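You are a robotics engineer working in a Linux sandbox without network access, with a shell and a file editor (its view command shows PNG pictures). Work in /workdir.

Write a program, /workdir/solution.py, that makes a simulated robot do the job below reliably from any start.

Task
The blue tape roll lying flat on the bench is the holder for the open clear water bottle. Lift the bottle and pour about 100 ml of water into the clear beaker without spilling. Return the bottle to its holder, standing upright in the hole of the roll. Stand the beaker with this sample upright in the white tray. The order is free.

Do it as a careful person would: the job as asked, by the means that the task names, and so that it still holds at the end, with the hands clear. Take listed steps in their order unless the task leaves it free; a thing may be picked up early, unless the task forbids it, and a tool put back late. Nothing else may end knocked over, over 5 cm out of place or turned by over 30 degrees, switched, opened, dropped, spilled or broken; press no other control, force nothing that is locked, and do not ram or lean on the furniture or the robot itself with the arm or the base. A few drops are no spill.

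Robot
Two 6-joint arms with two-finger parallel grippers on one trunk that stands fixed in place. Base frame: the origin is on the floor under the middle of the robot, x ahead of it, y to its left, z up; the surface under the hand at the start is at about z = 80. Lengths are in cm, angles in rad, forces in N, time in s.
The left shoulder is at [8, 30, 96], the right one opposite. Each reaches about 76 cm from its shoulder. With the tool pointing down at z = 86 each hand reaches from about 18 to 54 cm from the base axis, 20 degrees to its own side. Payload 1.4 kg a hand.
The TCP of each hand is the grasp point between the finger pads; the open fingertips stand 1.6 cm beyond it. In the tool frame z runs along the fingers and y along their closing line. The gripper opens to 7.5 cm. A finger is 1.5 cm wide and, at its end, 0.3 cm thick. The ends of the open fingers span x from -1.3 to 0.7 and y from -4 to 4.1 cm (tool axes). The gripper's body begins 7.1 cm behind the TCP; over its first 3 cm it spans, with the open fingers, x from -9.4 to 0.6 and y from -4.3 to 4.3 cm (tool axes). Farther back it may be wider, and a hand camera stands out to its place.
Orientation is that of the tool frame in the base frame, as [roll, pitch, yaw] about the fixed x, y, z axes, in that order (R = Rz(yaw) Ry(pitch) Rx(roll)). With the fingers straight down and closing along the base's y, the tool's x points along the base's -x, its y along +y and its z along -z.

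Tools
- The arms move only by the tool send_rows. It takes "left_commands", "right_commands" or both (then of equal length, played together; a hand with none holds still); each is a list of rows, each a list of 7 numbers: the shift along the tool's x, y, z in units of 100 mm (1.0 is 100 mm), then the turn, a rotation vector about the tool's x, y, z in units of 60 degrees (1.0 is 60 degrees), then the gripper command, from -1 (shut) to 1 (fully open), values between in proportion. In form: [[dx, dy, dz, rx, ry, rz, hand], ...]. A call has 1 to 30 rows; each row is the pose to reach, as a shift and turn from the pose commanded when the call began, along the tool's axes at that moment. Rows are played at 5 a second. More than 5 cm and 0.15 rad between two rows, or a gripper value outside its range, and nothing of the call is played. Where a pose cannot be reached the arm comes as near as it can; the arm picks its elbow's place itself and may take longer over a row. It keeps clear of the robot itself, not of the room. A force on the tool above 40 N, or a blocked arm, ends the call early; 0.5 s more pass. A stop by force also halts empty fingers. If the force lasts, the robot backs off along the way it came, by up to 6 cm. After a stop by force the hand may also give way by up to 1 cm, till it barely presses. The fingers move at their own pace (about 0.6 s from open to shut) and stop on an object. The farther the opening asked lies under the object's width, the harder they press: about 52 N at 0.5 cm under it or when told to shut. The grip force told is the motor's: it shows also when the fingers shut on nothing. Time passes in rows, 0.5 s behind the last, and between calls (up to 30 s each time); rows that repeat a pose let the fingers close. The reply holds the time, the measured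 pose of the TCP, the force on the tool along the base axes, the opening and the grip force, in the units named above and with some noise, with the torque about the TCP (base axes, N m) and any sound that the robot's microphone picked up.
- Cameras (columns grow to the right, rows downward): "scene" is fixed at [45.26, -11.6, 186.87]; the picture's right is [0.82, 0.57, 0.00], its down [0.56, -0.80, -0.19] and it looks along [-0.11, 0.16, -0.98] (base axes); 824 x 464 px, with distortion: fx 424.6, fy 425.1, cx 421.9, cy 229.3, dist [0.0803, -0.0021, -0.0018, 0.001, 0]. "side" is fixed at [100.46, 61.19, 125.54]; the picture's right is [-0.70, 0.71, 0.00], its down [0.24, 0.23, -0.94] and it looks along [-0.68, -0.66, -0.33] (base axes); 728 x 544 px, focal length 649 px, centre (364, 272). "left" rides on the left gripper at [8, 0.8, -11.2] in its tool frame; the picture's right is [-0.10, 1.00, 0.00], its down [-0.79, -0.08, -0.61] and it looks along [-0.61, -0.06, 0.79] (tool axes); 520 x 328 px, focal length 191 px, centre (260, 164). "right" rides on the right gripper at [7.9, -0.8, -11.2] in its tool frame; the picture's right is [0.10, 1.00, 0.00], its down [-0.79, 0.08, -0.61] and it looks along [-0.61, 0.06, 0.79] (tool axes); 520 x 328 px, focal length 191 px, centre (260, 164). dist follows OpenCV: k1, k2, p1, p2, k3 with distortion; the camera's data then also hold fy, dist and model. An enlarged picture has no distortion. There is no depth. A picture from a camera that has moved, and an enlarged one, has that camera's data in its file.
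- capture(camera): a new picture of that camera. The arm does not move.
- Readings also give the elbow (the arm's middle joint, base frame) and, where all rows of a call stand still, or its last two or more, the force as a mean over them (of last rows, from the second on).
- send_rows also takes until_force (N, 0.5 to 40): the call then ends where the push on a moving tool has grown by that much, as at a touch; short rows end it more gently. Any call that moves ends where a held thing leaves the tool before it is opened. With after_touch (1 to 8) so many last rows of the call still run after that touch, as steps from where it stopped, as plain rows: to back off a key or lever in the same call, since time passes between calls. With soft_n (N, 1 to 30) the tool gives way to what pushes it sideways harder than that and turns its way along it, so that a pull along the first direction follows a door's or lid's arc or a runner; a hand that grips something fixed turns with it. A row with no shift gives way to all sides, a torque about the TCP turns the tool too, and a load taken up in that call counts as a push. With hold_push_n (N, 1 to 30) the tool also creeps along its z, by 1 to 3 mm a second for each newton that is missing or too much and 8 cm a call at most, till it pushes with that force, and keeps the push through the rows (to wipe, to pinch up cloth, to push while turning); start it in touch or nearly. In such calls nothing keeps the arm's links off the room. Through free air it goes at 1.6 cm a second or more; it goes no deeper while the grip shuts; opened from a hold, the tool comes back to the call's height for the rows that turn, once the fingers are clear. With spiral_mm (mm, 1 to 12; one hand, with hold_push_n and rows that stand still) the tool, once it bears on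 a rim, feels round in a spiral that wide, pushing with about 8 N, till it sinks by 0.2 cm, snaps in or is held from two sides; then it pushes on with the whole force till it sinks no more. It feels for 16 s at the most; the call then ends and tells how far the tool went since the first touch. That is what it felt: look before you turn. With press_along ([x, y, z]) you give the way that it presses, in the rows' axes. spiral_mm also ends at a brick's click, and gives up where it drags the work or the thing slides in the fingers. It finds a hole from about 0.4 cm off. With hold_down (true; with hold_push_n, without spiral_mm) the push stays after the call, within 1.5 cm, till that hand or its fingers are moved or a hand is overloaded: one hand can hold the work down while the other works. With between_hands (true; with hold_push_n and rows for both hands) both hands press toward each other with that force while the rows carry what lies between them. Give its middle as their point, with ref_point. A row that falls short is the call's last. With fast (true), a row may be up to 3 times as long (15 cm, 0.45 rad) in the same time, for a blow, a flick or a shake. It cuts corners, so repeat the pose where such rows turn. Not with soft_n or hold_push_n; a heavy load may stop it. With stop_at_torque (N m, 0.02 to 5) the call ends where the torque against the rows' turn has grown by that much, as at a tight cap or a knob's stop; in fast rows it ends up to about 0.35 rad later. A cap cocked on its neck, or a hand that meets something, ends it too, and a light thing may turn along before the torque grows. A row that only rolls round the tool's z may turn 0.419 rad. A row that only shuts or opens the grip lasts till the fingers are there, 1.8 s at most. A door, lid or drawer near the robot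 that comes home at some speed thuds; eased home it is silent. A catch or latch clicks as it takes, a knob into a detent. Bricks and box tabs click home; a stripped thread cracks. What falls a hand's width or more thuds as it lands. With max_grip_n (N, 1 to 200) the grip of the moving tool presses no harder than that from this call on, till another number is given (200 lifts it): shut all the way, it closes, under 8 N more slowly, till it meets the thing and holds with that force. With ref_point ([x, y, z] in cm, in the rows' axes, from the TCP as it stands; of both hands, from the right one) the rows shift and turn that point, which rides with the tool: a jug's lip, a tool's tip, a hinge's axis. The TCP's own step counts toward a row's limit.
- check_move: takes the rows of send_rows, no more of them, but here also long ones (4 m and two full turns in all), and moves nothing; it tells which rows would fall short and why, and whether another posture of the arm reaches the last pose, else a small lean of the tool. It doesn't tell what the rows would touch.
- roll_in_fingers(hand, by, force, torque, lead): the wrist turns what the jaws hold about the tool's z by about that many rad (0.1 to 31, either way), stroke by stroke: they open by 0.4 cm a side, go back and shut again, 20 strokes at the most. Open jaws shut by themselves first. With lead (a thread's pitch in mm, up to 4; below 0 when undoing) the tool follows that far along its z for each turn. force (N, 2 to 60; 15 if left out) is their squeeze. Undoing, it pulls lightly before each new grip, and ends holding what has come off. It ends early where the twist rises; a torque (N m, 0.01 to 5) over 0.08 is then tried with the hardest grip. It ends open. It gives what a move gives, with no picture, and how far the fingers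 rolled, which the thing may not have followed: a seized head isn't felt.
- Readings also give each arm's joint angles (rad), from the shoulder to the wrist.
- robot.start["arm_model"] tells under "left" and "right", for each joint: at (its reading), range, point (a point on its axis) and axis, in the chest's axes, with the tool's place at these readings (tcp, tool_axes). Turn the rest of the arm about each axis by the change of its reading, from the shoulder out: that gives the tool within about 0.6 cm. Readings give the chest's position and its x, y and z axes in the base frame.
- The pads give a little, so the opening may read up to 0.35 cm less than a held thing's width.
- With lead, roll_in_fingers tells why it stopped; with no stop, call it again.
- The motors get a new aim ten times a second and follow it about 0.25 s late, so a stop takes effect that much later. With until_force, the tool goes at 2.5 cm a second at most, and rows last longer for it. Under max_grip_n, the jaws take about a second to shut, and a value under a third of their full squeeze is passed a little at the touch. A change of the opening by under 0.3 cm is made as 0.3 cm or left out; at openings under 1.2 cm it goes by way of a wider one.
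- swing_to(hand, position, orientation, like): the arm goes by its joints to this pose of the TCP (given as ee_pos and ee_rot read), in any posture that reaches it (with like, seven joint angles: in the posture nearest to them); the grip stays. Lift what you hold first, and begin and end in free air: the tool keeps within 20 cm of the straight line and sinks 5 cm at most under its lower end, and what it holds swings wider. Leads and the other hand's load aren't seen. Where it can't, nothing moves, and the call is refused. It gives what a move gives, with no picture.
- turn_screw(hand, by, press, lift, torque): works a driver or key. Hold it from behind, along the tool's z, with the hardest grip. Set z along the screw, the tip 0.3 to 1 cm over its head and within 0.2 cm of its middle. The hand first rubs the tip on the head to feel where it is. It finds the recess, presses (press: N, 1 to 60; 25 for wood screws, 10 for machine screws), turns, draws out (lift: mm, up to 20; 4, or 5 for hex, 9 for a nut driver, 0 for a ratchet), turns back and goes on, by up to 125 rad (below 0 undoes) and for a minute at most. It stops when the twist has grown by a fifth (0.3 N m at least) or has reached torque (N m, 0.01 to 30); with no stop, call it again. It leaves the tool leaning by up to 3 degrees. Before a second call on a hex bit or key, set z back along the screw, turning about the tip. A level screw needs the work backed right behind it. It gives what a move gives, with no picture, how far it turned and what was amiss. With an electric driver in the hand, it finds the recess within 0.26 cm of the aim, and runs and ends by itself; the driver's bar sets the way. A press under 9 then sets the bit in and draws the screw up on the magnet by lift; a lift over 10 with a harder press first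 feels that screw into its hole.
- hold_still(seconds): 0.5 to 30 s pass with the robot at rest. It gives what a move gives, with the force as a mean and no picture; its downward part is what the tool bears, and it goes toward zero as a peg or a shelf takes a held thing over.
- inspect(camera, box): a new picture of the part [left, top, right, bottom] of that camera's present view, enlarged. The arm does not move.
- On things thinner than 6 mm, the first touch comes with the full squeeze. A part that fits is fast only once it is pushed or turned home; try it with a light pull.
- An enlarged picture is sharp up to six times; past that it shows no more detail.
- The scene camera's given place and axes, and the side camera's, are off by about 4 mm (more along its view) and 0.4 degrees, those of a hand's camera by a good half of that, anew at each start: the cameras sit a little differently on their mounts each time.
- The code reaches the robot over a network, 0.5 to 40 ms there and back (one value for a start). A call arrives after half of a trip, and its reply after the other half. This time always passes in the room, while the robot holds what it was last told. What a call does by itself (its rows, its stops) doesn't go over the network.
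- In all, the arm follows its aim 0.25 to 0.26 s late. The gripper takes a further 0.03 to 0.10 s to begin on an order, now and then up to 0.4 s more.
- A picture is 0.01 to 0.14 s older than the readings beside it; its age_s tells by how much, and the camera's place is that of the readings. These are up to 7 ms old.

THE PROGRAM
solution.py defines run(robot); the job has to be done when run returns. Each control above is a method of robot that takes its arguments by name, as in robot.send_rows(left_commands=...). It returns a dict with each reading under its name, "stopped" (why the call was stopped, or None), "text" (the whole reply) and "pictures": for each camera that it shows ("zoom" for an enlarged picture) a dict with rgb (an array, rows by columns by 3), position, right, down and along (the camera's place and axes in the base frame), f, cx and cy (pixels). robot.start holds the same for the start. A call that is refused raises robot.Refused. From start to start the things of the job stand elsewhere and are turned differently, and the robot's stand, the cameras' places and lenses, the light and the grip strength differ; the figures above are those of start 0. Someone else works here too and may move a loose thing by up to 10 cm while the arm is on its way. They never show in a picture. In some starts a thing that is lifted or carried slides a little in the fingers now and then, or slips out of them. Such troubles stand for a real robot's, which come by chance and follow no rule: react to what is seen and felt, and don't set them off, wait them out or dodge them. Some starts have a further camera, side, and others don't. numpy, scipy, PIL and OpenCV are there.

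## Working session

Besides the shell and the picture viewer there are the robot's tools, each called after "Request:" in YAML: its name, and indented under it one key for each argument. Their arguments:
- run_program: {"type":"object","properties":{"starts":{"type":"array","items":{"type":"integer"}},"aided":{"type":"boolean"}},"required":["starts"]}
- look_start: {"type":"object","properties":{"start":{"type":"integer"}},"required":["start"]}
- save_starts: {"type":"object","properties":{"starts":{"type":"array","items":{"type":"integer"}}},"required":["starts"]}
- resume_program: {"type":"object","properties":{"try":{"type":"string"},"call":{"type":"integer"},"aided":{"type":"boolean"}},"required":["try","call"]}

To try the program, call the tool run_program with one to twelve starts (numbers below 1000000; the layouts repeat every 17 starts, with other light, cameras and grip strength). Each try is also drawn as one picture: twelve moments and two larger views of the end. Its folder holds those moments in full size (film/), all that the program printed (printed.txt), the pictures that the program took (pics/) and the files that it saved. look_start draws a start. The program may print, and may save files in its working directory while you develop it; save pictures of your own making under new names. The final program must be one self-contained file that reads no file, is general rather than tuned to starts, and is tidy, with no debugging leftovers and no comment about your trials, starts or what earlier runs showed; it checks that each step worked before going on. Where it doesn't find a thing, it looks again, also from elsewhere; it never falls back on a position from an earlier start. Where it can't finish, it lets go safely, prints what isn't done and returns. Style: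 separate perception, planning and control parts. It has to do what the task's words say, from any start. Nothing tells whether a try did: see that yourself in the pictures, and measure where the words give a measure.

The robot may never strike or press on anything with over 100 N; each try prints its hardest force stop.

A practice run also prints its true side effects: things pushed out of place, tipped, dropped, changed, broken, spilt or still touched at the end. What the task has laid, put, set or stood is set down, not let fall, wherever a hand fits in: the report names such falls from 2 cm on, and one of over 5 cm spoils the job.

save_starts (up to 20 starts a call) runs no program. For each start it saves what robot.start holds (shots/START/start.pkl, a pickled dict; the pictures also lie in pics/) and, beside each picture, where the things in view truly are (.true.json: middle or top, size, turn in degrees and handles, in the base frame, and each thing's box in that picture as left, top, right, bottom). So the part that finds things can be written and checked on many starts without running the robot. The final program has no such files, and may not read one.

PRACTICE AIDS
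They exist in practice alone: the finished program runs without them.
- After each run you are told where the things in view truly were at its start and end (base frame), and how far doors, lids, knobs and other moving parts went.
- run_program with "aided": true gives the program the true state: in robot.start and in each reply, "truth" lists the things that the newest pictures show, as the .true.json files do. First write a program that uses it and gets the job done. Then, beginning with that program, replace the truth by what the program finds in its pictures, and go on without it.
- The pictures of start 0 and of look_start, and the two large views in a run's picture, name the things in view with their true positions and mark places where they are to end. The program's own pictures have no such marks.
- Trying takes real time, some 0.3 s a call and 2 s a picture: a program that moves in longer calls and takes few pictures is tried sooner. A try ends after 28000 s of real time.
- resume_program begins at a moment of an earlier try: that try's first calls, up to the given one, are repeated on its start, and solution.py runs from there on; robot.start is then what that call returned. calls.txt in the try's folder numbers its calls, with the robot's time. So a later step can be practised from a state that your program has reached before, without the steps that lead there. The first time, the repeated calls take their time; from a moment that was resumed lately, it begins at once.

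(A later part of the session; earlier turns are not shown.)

View /workdir/v/a.png

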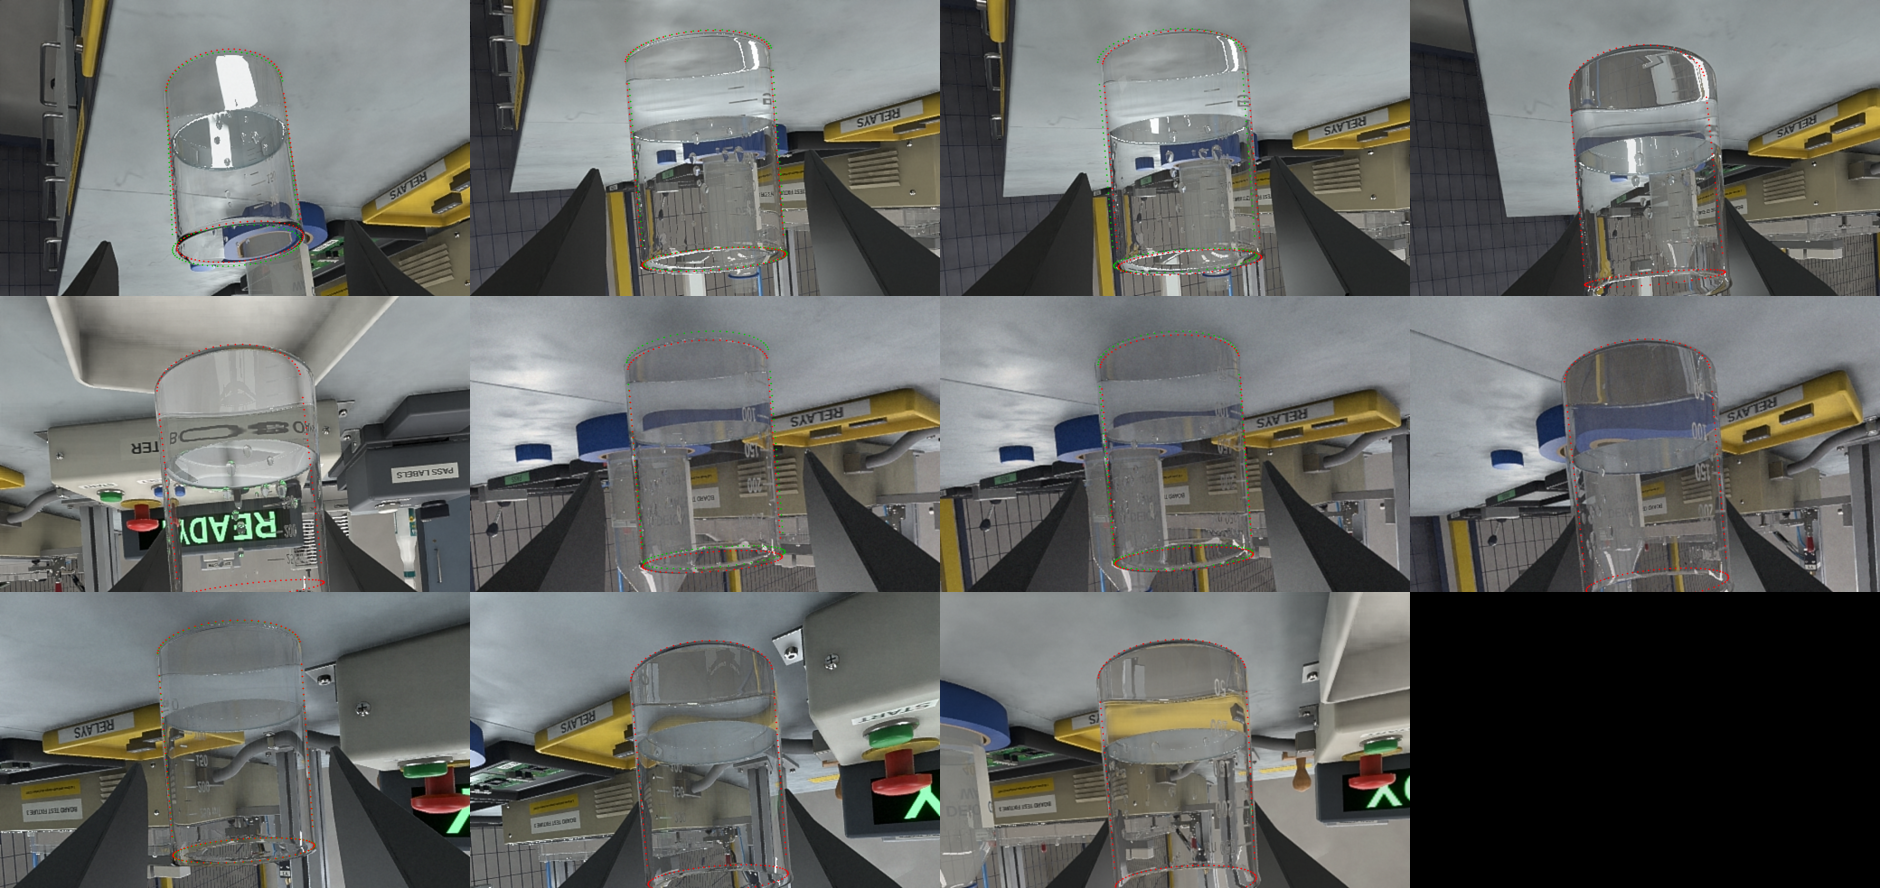

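```bash
cd /workdir; ls; wc -l src/*; cat src/a_geometry.py src/b_vision.py
```

```text
an1.py
an2.py
base.py
crop.py
dev.py
e1.py
e2.py
e3.py
e4.py
e5.py
e6.py
final.py
fit0.py
harness.py
kin.py
kinc.py
mk.sh
mont.py
pics
runs
shots
solution.py
src
start0
sub.py
summ.py
t1.py
t10.py
t11.py
t12.py
t13.py
t14.py
t2.py
t3.py
t4.py
t5.py
t6.py
t7.py
t8.py
t9.py
tools.py
v
  134 src/a_geometry.py
  223 src/b_vision.py
  193 src/c_things.py
  203 src/d_arm.py
  128 src/e_plan.py
  298 src/f_job.py
 1179 total
"""Pour 100 ml from the bottle into the beaker, put the bottle back in its roll, stand the beaker in the tray.

Lengths are in cm, angles in rad, forces in N and volumes in ml. A pose is a 4 x 4 matrix.
"""
import copy
from dataclasses import dataclass

import cv2
import numpy as np
from scipy import ndimage
from scipy.spatial.transform import Rotation

# ======================================================================================================
# The things of the job, and geometry
# ======================================================================================================

SAMPLE_ML = 100.0
BENCH_Z = 80.0
WORK_AREA = ((22.0, 74.0), (-45.0, 48.0))           # x and y: what the hands can reach of the bench

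ROLL_RADIUS, ROLL_CORE_RADIUS, ROLL_HOLE_RADIUS, ROLL_HEIGHT = 5.6, 4.1, 3.8, 2.5
BOTTLE_RADIUS, BOTTLE_HEIGHT, BOTTLE_SHOULDER, MOUTH_RADIUS = 3.4, 16.8, 11.7, 1.35
HEEL_RADIUS, HEEL_HEIGHT = 3.2, 0.28                # the outline of the bottle's rounded foot
COLLAR_RADIUS, COLLAR_HEIGHT = 1.55, 15.05          # the blue ring on the bottle's neck
BEAKER_RADIUS, BEAKER_BORE, BEAKER_HEIGHT, BEAKER_FLOOR = 3.4, 3.26, 9.5, 0.12
RIM_RADIUS, RIM_HEIGHT = 3.43, 9.45                 # the dark line of the beaker's glass bead
TRAY_HALF, TRAY_HEIGHT, TRAY_FLOOR = np.array([6.75, 5.75]), 3.5, 0.4

UP = np.array([0.0, 0.0, 1.0])
deg = np.radians


class Trouble(Exception):
    """A step could not be done."""


def unit(v):
    return v / (np.linalg.norm(v, axis=-1, keepdims=True) + 1e-12)


def turn(vector):
    return Rotation.from_rotvec(vector).as_matrix()


def turn_vector(matrix):
    return Rotation.from_matrix(matrix).as_rotvec()


def make_pose(position=(0, 0, 0), axes=np.eye(3)):
    pose = np.eye(4)
    pose[:3, :3], pose[:3, 3] = axes, position
    return pose


def inverse(pose):
    return make_pose(-pose[:3, :3].T @ pose[:3, 3], pose[:3, :3].T)


def apply(pose, points):
    return np.asarray(points, float) @ pose[:3, :3].T + pose[:3, 3]


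def shifted(pose, shift):
    return make_pose(pose[:3, 3] + shift, pose[:3, :3])


def between(a, b, share):
    axes = a[:3, :3] @ turn(share * turn_vector(a[:3, :3].T @ b[:3, :3]))
    return make_pose(a[:3, 3] + share * (b[:3, 3] - a[:3, 3]), axes)


def distance(a, b):
    return float(np.linalg.norm(np.asarray(a) - np.asarray(b)))


def heading(angle):
    return np.array([np.cos(angle), np.sin(angle), 0.0])


def bearing(vector):
    return float(np.arctan2(vector[1], vector[0]))


def spot(xy, height=0.0):
    """The point at a height over a place on the bench."""
    return np.array([xy[0], xy[1], BENCH_Z + height])


def attitude(yaw, pitch, roll=0.0):
    """Tool axes with the fingers heading along yaw, dipped by pitch, and the hand's camera underneath."""
    z = heading(yaw) * np.cos(pitch) - UP * np.sin(pitch)
    y = heading(yaw + np.pi / 2)
    return np.column_stack([np.cross(y, z), y, z]) @ turn(roll * UP)


class Chain:
    """Kinematics of one arm in the base frame, over the joints that move."""

    def __init__(self, model, chest):
        self.moving = [i for i, axis in enumerate(model["axis"]) if np.linalg.norm(axis) > 0.5]
        self.rest = np.array(model["at"])[self.moving]
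        self.low, self.high = np.array(model["range"])[self.moving].T
        self.points = apply(chest, np.array(model["point"])[self.moving])
        self.axes = unit(np.array(model["axis"])[self.moving] @ chest[:3, :3].T)
        axes = Rotation.from_matrix(np.array(model["tool_axes"]).T).as_matrix()
        self.tool = chest @ make_pose(model["tcp"], axes)

    def layout(self, joints):
        """The tool's pose, and a point on each joint's axis with its direction."""
        carried, points, axes = np.eye(4), [], []
        for point, axis, spin in zip(self.points, self.axes, turn(self.axes * (joints - self.rest)[:, None])):
            points.append(apply(carried, point))
            axes.append(carried[:3, :3] @ axis)
            carried = carried @ make_pose(point - spin @ point, spin)
        return carried @ self.tool, np.array(points), np.array(axes)

    def pose(self, joints):
        return self.layout(joints)[0]

    def solve(self, goal, joints):
        """Joint angles for a pose, near the given ones, and by how much they miss it."""
        for _ in range(40):
            pose, points, axes = self.layout(joints)
            error = np.r_[goal[:3, 3] - pose[:3, 3], 20 * turn_vector(goal[:3, :3] @ pose[:3, :3].T)]
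            if np.linalg.norm(error) < 0.002:
                break
            slope = np.vstack([np.cross(axes, pose[:3, 3] - points).T, 20 * axes.T])
            step = np.linalg.solve(slope.T @ slope + 0.5 * np.eye(len(joints)), slope.T @ error)
            joints = np.clip(joints + step / max(1, abs(step).max() / 0.3), self.low, self.high)
        return joints, float(np.linalg.norm(error))

    def room(self, joints):
        """How far the joints are from their nearest end."""
        return float(np.minimum(joints - self.low, self.high - joints).min())


# ======================================================================================================
# Perception: pictures, and fitting the outlines of known shapes to them
# ======================================================================================================

WAYS = 36       # directions that a search tells apart


class View:
    """A picture with its camera."""

    def __init__(self, picture):
        self.rgb = np.asarray(picture["rgb"])
        axes = np.column_stack([picture["right"], picture["down"], picture["along"]])
        self.pose = make_pose(picture["position"], Rotation.from_matrix(axes).as_matrix())
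        self.focal = np.array([picture["f"], picture.get("fy") or picture["f"]], float)
        self.middle = np.array([picture["cx"], picture["cy"]]) - 0.5
        self.bend = picture.get("dist")
        self.size = np.array(self.rgb.shape[1::-1])
        self._maps = {}

    @property
    def eye(self):
        return self.pose[:3, 3]

    def placed(self, pose):
        """The same picture, taken to be seen from another pose."""
        other = copy.copy(self)
        other.pose = pose
        return other

    def depth(self, points):
        return np.maximum((points - self.eye) @ self.pose[:3, 2], 1.0)

    def project(self, points):
        flat = ((points - self.eye) @ self.pose[:3, :2]) / self.depth(points)[..., None]
        if self.bend is not None:
            k1, k2, p1, p2, k3 = self.bend
            x, y = flat[..., 0], flat[..., 1]
            r2 = np.minimum(x * x + y * y, 4.0)
            swell = 1 + r2 * (k1 + r2 * (k2 + r2 * k3))
            flat = np.stack([x * swell + 2 * p1 * x * y + p2 * (r2 + 2 * x * x),
                             y * swell + 2 * p2 * x * y + p1 * (r2 + 2 * y * y)], -1)
        return self.middle + self.focal * flat

    def map(self, name):
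        """One number for each pixel, little changed by exposure: 'blue', or the logarithms 'light', 'red', 'white'."""
        if name not in self._maps:
            red, green, blue = cv2.split(cv2.GaussianBlur(self.rgb.astype(np.float32), (0, 0), 0.6))
            total = red + green + blue + 40
            if name == "light":
                self._maps[name] = np.log(total)
            elif name == "red":
                self._maps[name] = np.log((2 * red + 20) / (green + blue + 20))
            elif name == "blue":
                self._maps[name] = (blue - (red + green) / 2) / total
            else:
                least, most = np.min([red, green, blue], 0), np.max([red, green, blue], 0)
                self._maps[name] = np.log(np.maximum(2 * least - most, 0) + 60)
        return self._maps[name]

    def sample(self, name, pixels):
        """The map's values at these pixels; NaN outside the picture."""
        return ndimage.map_coordinates(self.map(name), [pixels[..., 1], pixels[..., 0]], order=1, cval=np.nan)

    def shows(self, points):
        pixels = self.project(points)
        return ((pixels > 0) & (pixels < self.size - 1)).all(-1)

    def box_round(self, points):
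        """The part of the picture that holds these points, for enlarging."""
        pixels = self.project(points)
        low = np.clip(pixels.min(0) - 3, 0, self.size - 30)
        return [int(v) for v in (*low, *np.clip(pixels.max(0) + 4, low + 30, self.size))]


class Camera:
    """Takes the pictures of one of the robot's cameras."""

    def __init__(self, robot, name):
        self.robot, self.name = robot, name
        self.lens = View(robot.start["pictures"][name])

    def look(self, points=None, pose=None):
        """A new picture; with points, enlarged round them as they show from this pose or from the camera's first."""
        if points is None:
            return View(self.robot.capture(camera=self.name)["pictures"][self.name])
        box = (self.lens if pose is None else self.lens.placed(pose)).box_round(points)
        return View(self.robot.inspect(camera=self.name, box=box)["pictures"]["zoom"])


@dataclass
class Outline:
    """Points of a shape that show in a view as a step or as a thin line in one of its maps."""
    view: View
    points: np.ndarray
    tangents: np.ndarray    # seen in the picture, the shape's inside is to the right of them
    map: str
    kind: str               # 'high inside', 'low inside', 'step', 'high line', 'low line' or 'line'
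    contrast: float         # the least that counts
    blur: float = 0.05      # cm

    def trace(self):
        """Pixels of the points, outward normals there, and pixels to the cm."""
        pixels = self.view.project(self.points)
        along = unit(self.view.project(self.points + 0.01 * self.tangents) - pixels)
        return pixels, along[:, ::-1] * [-1, 1], self.view.focal[0] / self.view.depth(self.points)

    def response(self, reach):
        """Offsets (cm) along the normals, and how well the picture fits at each of them for each point."""
        pixels, normals, scale = self.trace()
        blur = max(self.blur, 0.8 / np.median(scale))
        step = blur / 2
        count = int(np.ceil(reach / step)) + 6
        offsets = np.arange(-count, count + 1) * step
        values = self.view.sample(self.map, pixels[:, None] + offsets[:, None] * (normals * scale[:, None])[:, None])
        fall = -5 * ndimage.gaussian_filter1d(values, 2, order=1, mode="nearest", truncate=3)[:, 5:-5]
        ridge = 10 * np.diff(ndimage.gaussian_filter1d(-values, 2, mode="nearest", truncate=3), 2)[:, 4:-4]
        return offsets[5:-5], np.nan_to_num(self.match(fall, ridge))

    def match(self, fall, ridge):
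        """How strongly it shows where the map falls outward by so much and stands out by so much."""
        polarity = {"high": np.positive, "low": np.negative}.get(self.kind.split()[0], np.abs)
        return polarity(ridge) - 0.7 * abs(fall) if "line" in self.kind else polarity(fall)

    def answers(self, plane, blur):
        """How well it fits (0 to 1) at each cell of a plane of map values, for each of the ways its normal may point."""
        blur = max(blur, 1.0)
        dx, dy = np.gradient(ndimage.gaussian_filter(plane, blur))
        (dxx, dxy), dyy = np.gradient(dx), np.gradient(dy, axis=1)
        answers = [self.match(-2.5 * blur * (c * dx + s * dy), -3 * blur ** 2 * (c * c * dxx + 2 * c * s * dxy + s * s * dyy))
                   for c, s, _ in map(heading, np.arange(WAYS) * 2 * np.pi / WAYS)]
        return np.clip(np.nan_to_num(answers) / (1.5 * self.contrast), 0, 1).astype(np.float32)

    def measure(self, reach):
        """How far out (cm) the outline truly lies at each point, and whether it was seen there."""
        offsets, answer = self.response(reach)
        rows = np.arange(len(answer))
        tops = (answer[:, 1:-1] >= answer[:, :-2]) & (answer[:, 1:-1] >= answer[:, 2:])
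        merit = tops * np.minimum(answer[:, 1:-1], 5 * self.contrast + 0.1 * answer[:, 1:-1])
        best = 1 + np.argmax(merit * (1 - 0.4 * (offsets[1:-1] / offsets[-1]) ** 2), 1)
        before, peak, after = (answer[rows, best + i] for i in (-1, 0, 1))
        fine = np.clip(0.5 * (before - after) / np.minimum(before - 2 * peak + after, -1e-9), -1, 1)
        return offsets[best] + fine * (offsets[1] - offsets[0]), (peak > self.contrast) & tops[rows, best - 1]


@dataclass
class Fit:
    values: np.ndarray
    spread: np.ndarray      # covariance
    seen: list              # for each outline, the share of its points in the picture that lie on it


def fit_outlines(outlines, prior, spread, reach, start=None):
    """Adjust the parameters of outlines(values), from a Gaussian prior, in searches that narrow from reach (cm)."""
    values = np.array(prior if start is None else start, float)
    stiffness = np.linalg.inv(spread)
    for reach in np.geomspace(reach, 0.2, 5):
        now = outlines(values)
        pixels, normals, scale = (np.concatenate(part) for part in zip(*(o.trace() for o in now)))
        offset, seen = (np.concatenate(part) for part in zip(*(o.measure(reach) for o in now)))
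        noise = np.concatenate([np.full(len(o.points), 0.05 + 0.7 * o.blur) for o in now])
        slope = np.column_stack([((all_pixels(outlines(values + 1e-4 * e)) - pixels) * normals).sum(1) / scale / 1e-4
                                 for e in np.eye(len(values))])
        step, miss = np.zeros(len(values)), offset
        for tolerance in np.geomspace(reach, reach / 5, 8):
            weight = seen / (1 + (miss / np.maximum(tolerance, 0.7 * noise)) ** 2) ** 2 / noise ** 2
            firmness = slope.T @ (slope * weight[:, None]) + stiffness
            step = np.linalg.solve(firmness, slope.T @ (weight * offset) + stiffness @ (prior - values))
            miss = offset - slope @ step
        values = values + step
    good = np.split(seen & (abs(miss) < noise), np.cumsum([len(o.points) for o in now])[:-1])
    shares = [g.sum() / max(o.view.shows(o.points).sum(), len(g) / 3) for g, o in zip(good, now)]
    return Fit(values, np.linalg.inv(firmness), shares)


def all_pixels(outlines):
    return np.concatenate([outline.view.project(outline.points) for outline in outlines])


def best_shifts(outlines, reach, count):
    """The shifts in the picture (pixels) that lay the outlines best on it, within so many cm at the shapes."""
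    view, cell = outlines[0].view, max(1, int(0.1 * np.median(outlines[0].trace()[2])))
    half = int(reach * np.median(outlines[0].trace()[2]) / cell) + 1
    score = np.zeros((2 * half + 1,) * 2)
    for outline in outlines:
        pixels, normals, scale = outline.trace()
        answers = outline.answers(view.map(outline.map)[::cell, ::cell].T, outline.blur * np.median(scale) / cell)
        answers = np.pad(answers, ((0, 0), (2 * half, 2 * half), (2 * half, 2 * half)))
        for (i, j), normal in zip(np.rint(pixels / cell).astype(int) + half, normals):
            patch = answers[way_index(normal), max(i, 0):i + 2 * half + 1, max(j, 0):j + 2 * half + 1]
            score += patch if patch.shape == score.shape else 0
    return [cell * (np.array(peak) - half) for peak in peaks(score, count, 6)]


def way_index(direction):
    return round(bearing(direction) * WAYS / (2 * np.pi)) % WAYS


def peaks(score, count, apart):
    """The cells with the highest values, each so many cells from the others."""
    score, found = score.copy(), []
    for _ in range(count):
        i, j = np.unravel_index(np.argmax(score), score.shape)
        score[max(i - apart, 0):i + apart + 1, max(j - apart, 0):j + apart + 1] = -1
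        found.append((i, j))
    return found


def fit_widely(outlines, prior, spread, reach, leading=1):
    """Fit outlines that may lie far from the prior: start from the shifts that suit the leading ones best."""
    def centre(values):
        return all_pixels(outlines(values)[:leading]).mean(0)

    fits = [fit_outlines(outlines, prior, spread, min(reach, 0.8))]
    for shift in best_shifts(outlines(prior)[:leading], reach, 3) if reach > 0.8 else ():
        start, goal = np.array(prior, float), centre(prior) + shift
        for _ in range(3):
            slope = np.column_stack([(centre(start + 1e-4 * e) - centre(start)) / 1e-4 for e in np.eye(len(start))])
            start += spread @ slope.T @ np.linalg.solve(slope @ spread @ slope.T, goal - centre(start))
        fits.append(fit_outlines(outlines, prior, spread, np.clip(reach / 5, 0.5, 1.2), start))
    return max(fits, key=lambda fit: sum(fit.seen) + sum(fit.seen[:leading]))
```

```bash
cd /workdir; cat src/c_things.py
```

```text
# ======================================================================================================
# Perception: the things of the job
# ======================================================================================================

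def circle(pose, radius, height, angles):
    """Points and tangents of a circle round the z axis of a pose."""
    flat = np.column_stack([np.cos(angles), np.sin(angles), 0 * angles])
    return apply(pose, radius * flat + height * UP), np.cross(UP, flat) @ pose[:3, :3].T


def full_circle(count):
    return np.linspace(0, 2 * np.pi, count, endpoint=False)


def cylinder_parts(view, pose, radius, low, high, count):
    """The near arc of the foot, the far arc of the top and the two sides, as seen from above the foot."""
    eye = apply(inverse(pose), view.eye)
    facing, half = bearing(eye), np.arccos(min(0.99, radius / max(np.hypot(*eye[:2]), 1e-6)))
    spread = np.linspace(-0.95, 0.95, count)
    parts = [circle(pose, radius, low, facing + half * spread),
             circle(pose, radius, high, facing + np.pi + (np.pi - half) * spread)]
    heights = low + (high - low) * np.linspace(0.1, 0.9, max(4, int(3 * (high - low))))
    for side in (1, -1):
        points = apply(pose, radius * heading(facing + side * half) + heights[:, None] * UP)
        parts.append((points, np.tile(side * pose[:3, 2], (len(points), 1))))
    return parts


def joined(parts):
    return tuple(np.concatenate(part) for part in zip(*parts))


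def roll_outlines(view, pose):
    core = circle(pose, ROLL_CORE_RADIUS, ROLL_HEIGHT, full_circle(48))
    outside = joined(cylinder_parts(view, pose, ROLL_RADIUS, 0, ROLL_HEIGHT, 32))
    return [Outline(view, *core, "blue", "low inside", 0.08), Outline(view, *outside, "blue", "high inside", 0.06)]


def collar_outlines(view, pose):
    collar = circle(pose, COLLAR_RADIUS, COLLAR_HEIGHT, full_circle(32))
    return [Outline(view, *collar, "blue", "high line", 0.025, 0.12)]


def standing_bottle_outlines(view, pose):
    sides = joined(cylinder_parts(view, pose, BOTTLE_RADIUS, ROLL_HEIGHT + 0.5, BOTTLE_SHOULDER, 2)[2:])
    return collar_outlines(view, pose) + [Outline(view, *sides, "light", "step", 0.05)]


def held_bottle_outlines(view, pose):
    heel = [part[2:-2] for part in cylinder_parts(view, pose, HEEL_RADIUS, HEEL_HEIGHT, 7.0, 32)[0]]
    sides = joined(cylinder_parts(view, pose, BOTTLE_RADIUS, 0.5, 7.0, 2)[2:])
    return [Outline(view, *part, "light", "step", 0.05) for part in (heel, sides)]


def rim_outlines(view, pose):
    return [Outline(view, *circle(pose, RIM_RADIUS, RIM_HEIGHT, full_circle(64)), "light", "low line", 0.06, 0.09)]


def beaker_outlines(view, pose):
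    foot, _, *sides = cylinder_parts(view, pose, BEAKER_RADIUS, 0, BEAKER_HEIGHT, 32)
    return rim_outlines(view, pose) + [Outline(view, *part, "light", "low inside", 0.025, 0.07)
                                       for part in (joined(sides), foot)]


def tray_outlines(view, pose):
    corners = np.array([[1, -1], [1, 1], [-1, 1], [-1, -1], [1, -1]]) * TRAY_HALF
    corners = apply(pose, np.column_stack([corners, [TRAY_HEIGHT] * 5]))
    shares = np.linspace(0.1, 0.9, 14)[:, None]
    edges = [(a + shares * (b - a), np.tile(unit(b - a), (len(shares), 1))) for a, b in zip(corners, corners[1:])]
    return [Outline(view, *joined(edges), "white", "high line", 0.05, 0.2)]


def finger_outlines(view):
    """The edges of the open fingers near their ends, for a view placed in the tool's frame."""
    inner = np.array([[0.24, 3.75, 1.5], [-0.12, 3.76, 1.5], [-0.4, 3.77, 1.5], [-0.68, 3.79, 1.5]])
    outer = np.array([[0.6, 4.16, 0.92], [0.6, 4.26, 0.37], [0.6, 4.4, -0.39], [0.6, 4.6, -1.31]])
    edge = np.vstack([inner[::-1], [[0.54, 3.98, 1.6]], outer])
    outlines = []
    for side in (1, -1):
        points = (edge * [1, side, 1])[::side]
        outlines.append(Outline(view, points, np.gradient(points, axis=0), "light", "low inside", 0.15))
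    return outlines


def camera_mount(view):
    """The pose of a hand's camera in the tool's frame, corrected by where the open fingers show in its picture."""
    fit = fit_outlines(lambda shift: finger_outlines(view.placed(shifted(view.pose, shift))), np.zeros(3),
                       0.2 ** 2 * np.eye(3), 0.6)
    return shifted(view.pose, fit.values) if min(fit.seen) > 0.5 else view.pose


@dataclass(eq=False)
class Thing:
    """Something that stands on the bench. The first of its outlines is flat and shows from above."""
    name: str
    outlines: object        # (view, pose) -> list of Outline, as it shows from afar,
    near_outlines: object   # to a hand that reaches for it,
    held_outlines: object   # and to the hand that holds it
    radius: float
    height: float
    turns: tuple = (0.0,)   # the headings to try
    pose: np.ndarray = None

    @property
    def foot(self):
        return self.pose[:3, 3]

    def hull(self, pose, margin, top=np.inf):
        """Points that enclose it, or its part below a height."""
        return np.vstack([circle(pose, self.radius + margin, height, full_circle(12))[0]
                          for height in (-margin / 2, min(top, self.height) + margin / 2)])

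    def guesses(self, view, count=4, cell=0.2):
        """The poses on the bench at which its flat outline matches a picture best."""
        model = self.outlines(view, make_pose(spot((0, 0))))[0]
        pad = int(self.radius / cell) + 2
        xs, ys = (np.arange(low - pad * cell, high + pad * cell, cell) for low, high in WORK_AREA)
        grid = np.stack(np.meshgrid(xs, ys, model.points[0, 2], indexing="ij"), -1)[:, :, 0]
        answers = model.answers(view.sample(model.map, view.project(grid)), model.blur / cell)
        rows, columns = len(xs) - 2 * pad, len(ys) - 2 * pad
        scores = np.zeros((len(self.turns), rows, columns), np.float32)
        for score, spin in zip(scores, turn(np.outer(self.turns, UP))):
            for point, normal in zip(model.points @ spin.T, np.cross(model.tangents, UP) @ spin.T):
                i, j = pad + np.rint(point[:2] / cell).astype(int)
                score += answers[way_index(normal), i:i + rows, j:j + columns]
        return [make_pose(spot((xs[i + pad], ys[j + pad])), turn(self.turns[np.argmax(scores[:, i, j])] * UP))
                for i, j in peaks(scores.max(0), count, 10)]

    def close_look(self, camera, pose):
        """A rough pose made exact by an enlarged picture, and the share of its outlines that shows there."""
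        def moved(values):
            return make_pose(pose[:3, 3] + [*values[:2], 0], turn(values[2] * UP) @ pose[:3, :3])

        view = camera.look(self.hull(pose, 2.5))
        spread = np.diag([1.0, 1.0, 0.1 if len(self.turns) > 1 else 1e-4]) ** 2
        fit = fit_outlines(lambda values: self.outlines(view, moved(values)), np.zeros(3), spread, 0.9)
        return moved(fit.values), np.mean(fit.seen)

    def search(self, camera, view, others):
        """Its pose, wherever it is in a picture of this camera but not on top of the others, or None."""
        for guess in self.guesses(view):
            if all(other.pose is None or distance(guess[:3, 3], other.foot) > other.radius for other in others):
                pose, seen = self.close_look(camera, guess)
                if seen > 0.6:
                    return pose
        return None


def beaker_seen(view, beaker):
    """The share of the beaker's outlines that shows where it is thought to be."""
    fit = fit_outlines(lambda shift: beaker_outlines(view, shifted(beaker, shift)), np.zeros(3), 0.1 ** 2 * np.eye(3), 0.3)
    return np.mean(fit.seen)


def spout_bearing(view, beaker):
    """Which way the spout points: there the rim's line leaves its circle."""
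    angles = full_circle(120)
    offsets, answer = Outline(view, *circle(beaker, RIM_RADIUS, RIM_HEIGHT, angles), "light", "low line", 0.06, 0.09).response(0.6)
    answer = np.clip(answer, 0, 0.5)
    gain = sum(np.roll(answer[:, np.argmin(abs(offsets - bulge))] - answer[:, np.argmin(abs(offsets))], step)
               for step, bulge in zip(range(-3, 4), (0.15, 0.25, 0.34, 0.38, 0.34, 0.25, 0.15)))
    return angles[np.argmax(gain)] + bearing(beaker[:3, 0])


def collar_offset(view, bottle):
    """How far the bottle's neck is from where it is thought to be, or None."""
    fit = fit_widely(lambda shift: collar_outlines(view, shifted(bottle, shift)), np.zeros(3), 0.6 ** 2 * np.eye(3), 2.5)
    return fit.values if fit.seen[0] > 0.4 else None


def water_seen(view, beaker, least, most):
    """The volume in the beaker, if it shows between these bounds, else None.

    The water's surface is darker and less red than what lies round it. Its edge is sought on the near and the far
    wall at once, and may slosh up on the one as it goes down on the other.
    """
    heights = np.arange(-0.5, 7.0, 0.025)

    def edge(wall, way):
        angles = bearing(view.eye - beaker[:3, 3]) + wall + np.linspace(-1.15, 1.15, 60)
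        pixels = view.project(circle(beaker, BEAKER_BORE, 0, angles)[0] + heights[:, None, None] * UP)
        rises = [2.5 * blur * way * ndimage.gaussian_filter(view.sample(name, pixels), (blur, 0.7), order=(1, 0)) / contrast
                 for name, blur, contrast in (("light", 4, 0.08), ("red", 6, 0.04))]
        return np.clip(np.nan_to_num(rises), -0.3, 1).mean((0, 2))

    near, far = edge(0.0, -1), edge(np.pi, 1)
    score = np.max([(0.6 * np.roll(near, slosh) + 0.4 * np.minimum(np.roll(far, -slosh), np.roll(near, slosh) + 0.15))
                    * (1 - 0.0015 * slosh ** 2) for slosh in range(-10, 11)], 0)
    volumes = (heights - BEAKER_FLOOR) * np.pi * BEAKER_BORE ** 2
    score[(volumes < max(least, 5)) | (volumes > most)] = 0
    return volumes[np.argmax(score)] if score.max() > 0.3 else None
```

```bash
cd /workdir; cat src/d_arm.py src/e_plan.py
```

```text
# ======================================================================================================
# Control: one soft arm
# ======================================================================================================

class Arm:
    """Moves a hand to true poses: makes up for sag under load, joint friction and the error of the readings."""

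    GIVE = np.array([1 / 58, 1 / 58, 1 / 58, 1 / 10, 1 / 10, 1 / 10]) / 100    # rad per N cm
    FRICTION = np.array([3.5, 6.0, 5.5, 5.5, 5.0, 4.5]) / 1000                  # rad of command
    JITTER = 0.003                                                              # rad, of where a joint stops
    ERROR = np.r_[0.008, 0.01, 0.012, 0.05, 0.045, 0.06, 0.7, 0.7, 0.4]         # joints (rad), then base (cm)

    def __init__(self, robot, name):
        self.robot, self.name = robot, name
        start = robot.start
        chest = make_pose(start["chest position"], np.array(start["chest axes"]).T)
        self.chain = Chain(start["arm_model"][name], chest)
        self.side = np.sign(self.chain.points[0, 1])                            # 1 for left, -1 for right
        self.wrist = apply(inverse(self.chain.tool), self.chain.points[-1])     # in the tool's frame
        self.read(start)
        self.aim = self.chain.pose(self.joints)     # the pose that the robot was last told
        self.wanted = self.joints
        self.way = np.zeros(6)                      # which way each joint last went
        self.trim = np.zeros(7)                     # each joint's standing offset, then the load's weight
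        self.trim_spread = np.diag([0.004 ** 2] * 6 + [0.0])
        self.load_point = np.zeros(3)               # the load's centre, in the tool's frame
        self.grip = 1.0
        self.error = np.zeros(9)
        self.error_spread = np.diag(self.ERROR ** 2)
        self.calibrated_at = self.joints
        self.held = None                            # the pose of what it holds, in the tool's frame
        self.camera = Camera(robot, name)
        self.told_mount = inverse(self.aim) @ self.camera.lens.pose
        self.mount = camera_mount(self.camera.lens.placed(self.told_mount))

    def read(self, reply):
        name = self.name
        axes = Rotation.from_euler("xyz", reply[name + "_ee_rot"]).as_matrix()
        rough = np.array(reply[name + "_joint angles"])[self.chain.moving]
        self.joints, _ = self.chain.solve(make_pose(reply[name + "_ee_pos"], axes), rough)
        self.opening = reply[name + "_opening"]
        self.squeeze = reply[name + "_finger_force"]

    def pose(self, error=None, joints=None):
        """Where the hand truly is."""
        error = self.error if error is None else error
        return shifted(self.chain.pose((self.joints if joints is None else joints) + error[:6]), error[6:])

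    def heading_to(self, point):
        return bearing(point - self.chain.points[0])

    def joints_for(self, pose, near):
        """The readings at which the hand truly has this pose, and by how much they miss it."""
        joints, miss = self.chain.solve(shifted(pose, -self.error[6:]), near + self.error[:6])
        return joints - self.error[:6], miss

    @property
    def weight(self):
        return self.trim[6]

    def set_load(self, weight, doubt=0.0):
        self.trim[6] = weight
        self.trim_spread[6, :] = self.trim_spread[:, 6] = 0
        self.trim_spread[6, 6] = doubt ** 2

    def sag(self, joints):
        """How far each joint gives for each newton of load."""
        pose, points, axes = self.chain.layout(joints)
        return self.GIVE * (np.cross(axes, apply(pose, self.load_point) - points) @ -UP)

    def play(self, path, weights=None, hold=0, **options):
        """Go through joint angles, one set a row, bearing the given weights on the way."""
        aims = []
        for i, joints in enumerate(path):
            step = joints - self.wanted
            self.way = np.where(abs(step) > 0.0012, np.sign(step), self.way)
            self.wanted = np.where(abs(step) > 0.0012, joints, self.wanted)
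            weight = self.weight if weights is None else weights[i]
            self.command = joints - self.trim[:6] - weight * self.sag(joints) + self.FRICTION * self.way
            self.command = np.clip(self.command, self.chain.low + 0.01, self.chain.high - 0.01)
            aims.append(self.chain.pose(self.command))
        self.send(aims + aims[-1:] * hold, **options)

    def send(self, aims, **options):
        for first in range(0, len(aims), 30):
            rows = []
            for aim in aims[first:first + 30]:
                change = inverse(self.aim) @ aim
                rows.append([*(change[:3, 3] / 10).tolist(), *(turn_vector(change[:3, :3]) / deg(60)).tolist(), self.grip])
            reply = self.robot.send_rows(**{self.name + "_commands": rows}, **options)
            self.aim = aim
            self.read(reply)
            if reply["stopped"] or any("out of reach" in key for key in reply):
                self.start_afresh()
                raise Trouble(f"the {self.name} arm was stopped: {reply['stopped'] or 'out of reach'}")

    def start_afresh(self):
        """After a move that ended early: take it that the arm was last told to be where it is."""
        if not self.holds():
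            self.held = None
            self.set_load(0.0)
        self.wanted, self.way = self.joints, np.zeros(6)
        self.aim = self.chain.pose(self.joints - self.trim[:6] - self.weight * self.sag(self.joints))
        self.trim_spread[:6, :6] += 0.02 ** 2 * np.eye(6)

    def holds(self):
        return self.grip < 0 and 5.8 < self.opening < 7.4

    def learn(self):
        """At rest in free air: update the joints' offsets and the load's weight from where they stopped."""
        slope = np.column_stack([np.eye(6), self.sag(self.joints)])
        surprise = self.joints - (self.command - self.FRICTION * self.way) - slope @ self.trim
        spread = self.trim_spread + np.diag([0.0015 ** 2] * 6 + [0.0])
        gain = spread @ slope.T @ np.linalg.inv(slope @ spread @ slope.T + self.JITTER ** 2 * np.eye(6))
        self.trim = self.trim + gain @ surprise
        self.trim_spread = spread - gain @ slope @ spread

    def route(self, poses, pace):
        """Joint angles along straight lines through the poses, starting and ending gently."""
        poses = [self.pose(joints=self.wanted), *poses]
        marks = np.cumsum([0] + [1e-6 + max(distance(a[:3, 3], b[:3, 3]),
                                            25 * np.linalg.norm(turn_vector(a[:3, :3].T @ b[:3, :3])))
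                                 for a, b in zip(poses, poses[1:])])
        count = int(np.ceil(1.57 * marks[-1] / (0.2 * pace)))
        path, joints = [], self.wanted
        for mark in marks[-1] * (1 - np.cos(np.linspace(0, np.pi, count + 1)[1:])) / 2:
            leg = min(np.searchsorted(marks, mark) - 1, len(poses) - 2)
            share = (mark - marks[leg]) / (marks[leg + 1] - marks[leg])
            joints, miss = self.joints_for(between(poses[leg], poses[leg + 1], share), joints)
            if miss > 1.0:
                raise Trouble(f"the {self.name} hand cannot reach a place on its way")
            path.append(joints)
        return path

    def move(self, *poses, pace=14.0, within=None, hold=0):
        """Go through the poses in free air, at most at this pace (cm/s); then correct till within so many cm."""
        path = self.route(poses, pace)
        self.play(path, hold=hold)
        self.learn()
        for _ in range(6 if within else 0):
            if distance(self.pose()[:3, 3], poses[-1][:3, 3]) < within:
                break
            self.wanted = self.joints
            self.play(path[-1:])
            self.learn()
        self.wanted = path[-1]

    def shift_load(self, pose, weight, pace=5.0):
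        """Go to a pose while taking up a load, or while handing it over to what it stands on."""
        path = self.route([pose], pace)
        path += path[-1:] * max(0, 6 - len(path))
        self.play(path, weights=np.linspace(self.weight, weight, len(path)))
        self.set_load(weight)

    def set_grip(self, grip, force):
        self.grip = float(grip)
        self.send([self.aim] * 7, max_grip_n=force)

    def release(self):
        self.held = None
        self.set_load(0.0)
        self.set_grip(1, 30)
        self.learn()
        self.wanted = self.joints

    def look(self, points=None):
        """A picture from the hand's camera, enlarged round the given points."""
        view = self.camera.look(points, self.pose() @ self.mount)
        self.joints, _ = self.chain.solve(view.pose @ inverse(self.told_mount), self.joints)
        return view.placed(self.pose() @ self.mount)

    def calibrate(self, thing, *others):
        """Learn the error of the readings from things at known places; False if the first of them is not there."""
        drift = 0.12 + 0.2 * min(1.0, abs(self.joints - self.calibrated_at).max())
        spread = self.error_spread + np.diag((drift * self.ERROR) ** 2)
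        slope = np.column_stack([(apply(inverse(self.pose(self.error + 1e-4 * e)), thing.foot)
                                  - apply(inverse(self.pose()), thing.foot)) / 1e-4 for e in np.eye(9)])
        reach = float(np.clip(3 * np.sqrt(np.linalg.eigvalsh(slope @ spread @ slope.T)[-1]), 0.6, 9.0))
        view = self.look(thing.hull(thing.pose, reach))

        def outlines(error):
            seen_from = view.placed(self.pose(error) @ self.mount)
            return [outline for t in (thing, *others) for outline in t.near_outlines(seen_from, t.pose)]

        fit = fit_widely(outlines, self.error, spread, reach, len(thing.outlines(view, thing.pose)))
        if np.mean(fit.seen[:len(thing.near_outlines(view, thing.pose))]) < 0.3:
            return False
        self.error, self.error_spread, self.calibrated_at = fit.values, fit.spread, self.joints
        return True

    def review_hold(self, thing):
        """See how the thing now sits in the fingers."""
        view = self.look(thing.hull(self.pose() @ self.held, 1.0, top=8.0))

        def slid(values):
            return make_pose(values[:3], turn(values[3:])) @ self.held

        fit = fit_outlines(lambda values: thing.held_outlines(view, self.pose() @ slid(values)), np.zeros(6),
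                           np.diag([0.5, 0.1, 0.3, 0.015, 0.05, 0.015]) ** 2, 0.8)
        if np.mean(fit.seen) > 0.35:
            self.held = slid(fit.values)


# ======================================================================================================
# Planning: poses for the hands
# ======================================================================================================

BOTTLE_GRASP = (7.5, deg(24))       # height of the fingers on it, and their dip
BEAKER_GRASP = (6.5, deg(36))
POUR_DIP = deg(38)
HAND_CORNERS = np.array([[x, side * y, z] for side in (1, -1) for x, y, z in (
    (0, 4.1, 1.6), (0.6, 5.2, -2.5), (0.6, 6.4, -6.5), (-4.5, 6.4, -6.5), (-9, 6.4, -6.5), (0.6, 2, -9),
    (4.5, 1.5, -12), (9, 1.5, -11.2))])


def clearance(points, things):
    """The least gap between some points and the things on the bench."""
    gaps = [np.maximum(np.linalg.norm(points[:, :2] - thing.foot[:2], axis=1) - thing.radius,
                       points[:, 2] - thing.foot[2] - thing.height).min() for thing in things if thing.pose is not None]
    return min(gaps, default=np.inf)


def best_yaw(arm, target, poses_at, avoid=(), cost=lambda yaw: 0.0, offsets=range(-50, 51, 5)):
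    """The heading for the hand, as near as may be to that of the arm, whose poses are in reach and clear of things."""
    def total(offset):
        yaw, penalty, joints = arm.heading_to(target) + deg(offset), abs(offset), arm.wanted
        for pose in poses_at(yaw):
            joints, miss = arm.joints_for(pose, joints)
            penalty += 1000 * miss + 600 * max(0.0, 0.15 - arm.chain.room(joints))
            penalty += 30 * max(0.0, 1.5 - clearance(apply(pose, HAND_CORNERS), avoid))
        return penalty + cost(yaw)

    return arm.heading_to(target) + deg(min(offsets, key=total))


def grasp_pose(thing, grasp, yaw, back=0.0, up=0.0, more_dip=0.0):
    height, dip = grasp
    return make_pose(thing.foot + (height + up) * UP - back * heading(yaw), attitude(yaw, dip + more_dip))


def side_yaw(arm, pose_at, avoid, cost=lambda yaw: 0.0):
    """The heading with which the hand can come level up to pose_at(yaw), and leave it again."""
    def way_in(yaw):
        return [shifted(pose_at(yaw), up * UP - back * heading(yaw)) for back, up in ((8, 2), (5.5, 0), (2.5, 0), (0, 0), (0, 7))]

    return best_yaw(arm, pose_at(0.0)[:3, 3], way_in, avoid, cost)


def spout_cost(spout):
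    """Against headings that put the beaker's spout on the closing line, where it would fill the open fingers."""
    return lambda yaw: 8 * max(0.0, 35 - np.degrees(np.arcsin(abs(np.cos(yaw - spout)))))


def carrying_pose(held, foot, yaw):
    """The hand's pose that has a held thing upright with its foot at a point."""
    return make_pose(foot, turn(yaw * UP)) @ inverse(held)


def leaving_poses(arm, swing):
    """The way for an empty hand out from between things, up, and aside, with the arm swung outward by so much."""
    here = arm.pose()
    back = -here[:3, 2] * [1, 1, 0]
    rest = make_pose(spot(arm.chain.points[0] + 22.4 * heading(arm.side * swing), 21), attitude(arm.side * swing, deg(60)))
    if here[2, 3] > BENCH_Z + 19:
        return [rest]
    out = here[:3, 3] + 9 * back + 3 * UP
    above = make_pose(spot(out, 20), attitude(arm.heading_to(out), np.clip(np.arcsin(-here[2, 2]), deg(45), deg(75))))
    return [shifted(here, 4 * back + 0.7 * UP), make_pose(out, here[:3, :3]), above, rest]


def raised_pose(arm, height):
    """The hand's pose that has its load upright, at a height over where it is now."""
    load = arm.pose() @ arm.held
    return carrying_pose(arm.held, spot(load[:3, 3], height), bearing(load[:3, 0]))


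def carrying_aside_poses(arm, swing):
    """The way for a loaded hand up and aside."""
    aside = spot(arm.chain.points[0] + 34 * heading(arm.side * swing), 11.5)
    return [raised_pose(arm, 11.5), carrying_pose(arm.held, aside, arm.side * swing)]


def free_place(thing, others):
    """The place nearest to where a held thing stood that is clear of the others."""
    places = [thing.foot] + [thing.foot + away * heading(angle) for away in (6, 12) for angle in deg([90, -90, 180])]
    return max(places, key=lambda place: min(clearance(place[None], others), thing.radius + 1))


def watching_pose(arm, target, yaw, height, away, dip):
    """The hand's pose that has its camera at a height over the bench and so far from a thing."""
    axes = attitude(yaw, dip)
    return make_pose(spot(target, height) - away * heading(yaw) - axes @ arm.mount[:3, 3], axes)


def beaker_watching_poses(arm, beaker, tray):
    """A pose high enough to find the beaker from, then one from which its walls show against the bench."""
    far = np.clip((distance(beaker.foot[:2], arm.chain.points[0, :2]) - 48) / 18, 0, 1)

    def poses(yaw):
        return [watching_pose(arm, beaker.foot, yaw, 30 - 6 * far, 18 + 8 * far, deg(75 - 23 * far)),
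                watching_pose(arm, beaker.foot, yaw, 18, 24, deg(55))]

    def hidden(yaw):
        return 10 * max(0.0, -clearance(beaker.foot - np.linspace(3.5, 7, 4)[:, None] * heading(yaw), [tray]))

    return poses(best_yaw(arm, beaker.foot, poses, cost=hidden, offsets=range(-40, 16, 5)))


def pouring_pose(arm, held, beaker, tilt, swing):
    """The hand's pose that tips the bottle by so much, its lip coming down over the beaker's near half as it tips.

    The wrist rolls it toward the other arm's side; swing turns the hand away from the arm's own heading.
    """
    share = min(1.0, tilt / deg(62))
    dip = BOTTLE_GRASP[1] + share * (POUR_DIP - BOTTLE_GRASP[1])
    rolls = arm.side * np.linspace(0, 2.4, 60)
    tilts = np.arccos(np.clip([(attitude(0, dip, roll) @ held[:3, 2])[2] for roll in rolls], -1, 1))
    roll = np.interp(tilt, np.maximum.accumulate(tilts), rolls)
    over_rim = BEAKER_HEIGHT + 2.2 + 4.0 * np.cos(tilt)
    over_bench = 5.2 + BOTTLE_HEIGHT * np.cos(tilt) + (BOTTLE_RADIUS - MOUTH_RADIUS) * np.sin(tilt)
    yaw = arm.heading_to(beaker) + swing
    for _ in range(3):
        lip = spot(beaker, max(over_rim, over_bench)) + (1.2 + 9 * (1 - share)) * heading(yaw + arm.side * deg(90))
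        axes = attitude(yaw, dip, roll)
        along = axes @ held[:3, 2]
        mouth = lip + MOUTH_RADIUS * unit(UP - along * along[2])
        pose = make_pose(mouth - axes @ apply(held, BOTTLE_HEIGHT * UP), axes)
        yaw = arm.heading_to(apply(pose, arm.wrist)) + swing
    return pose
```

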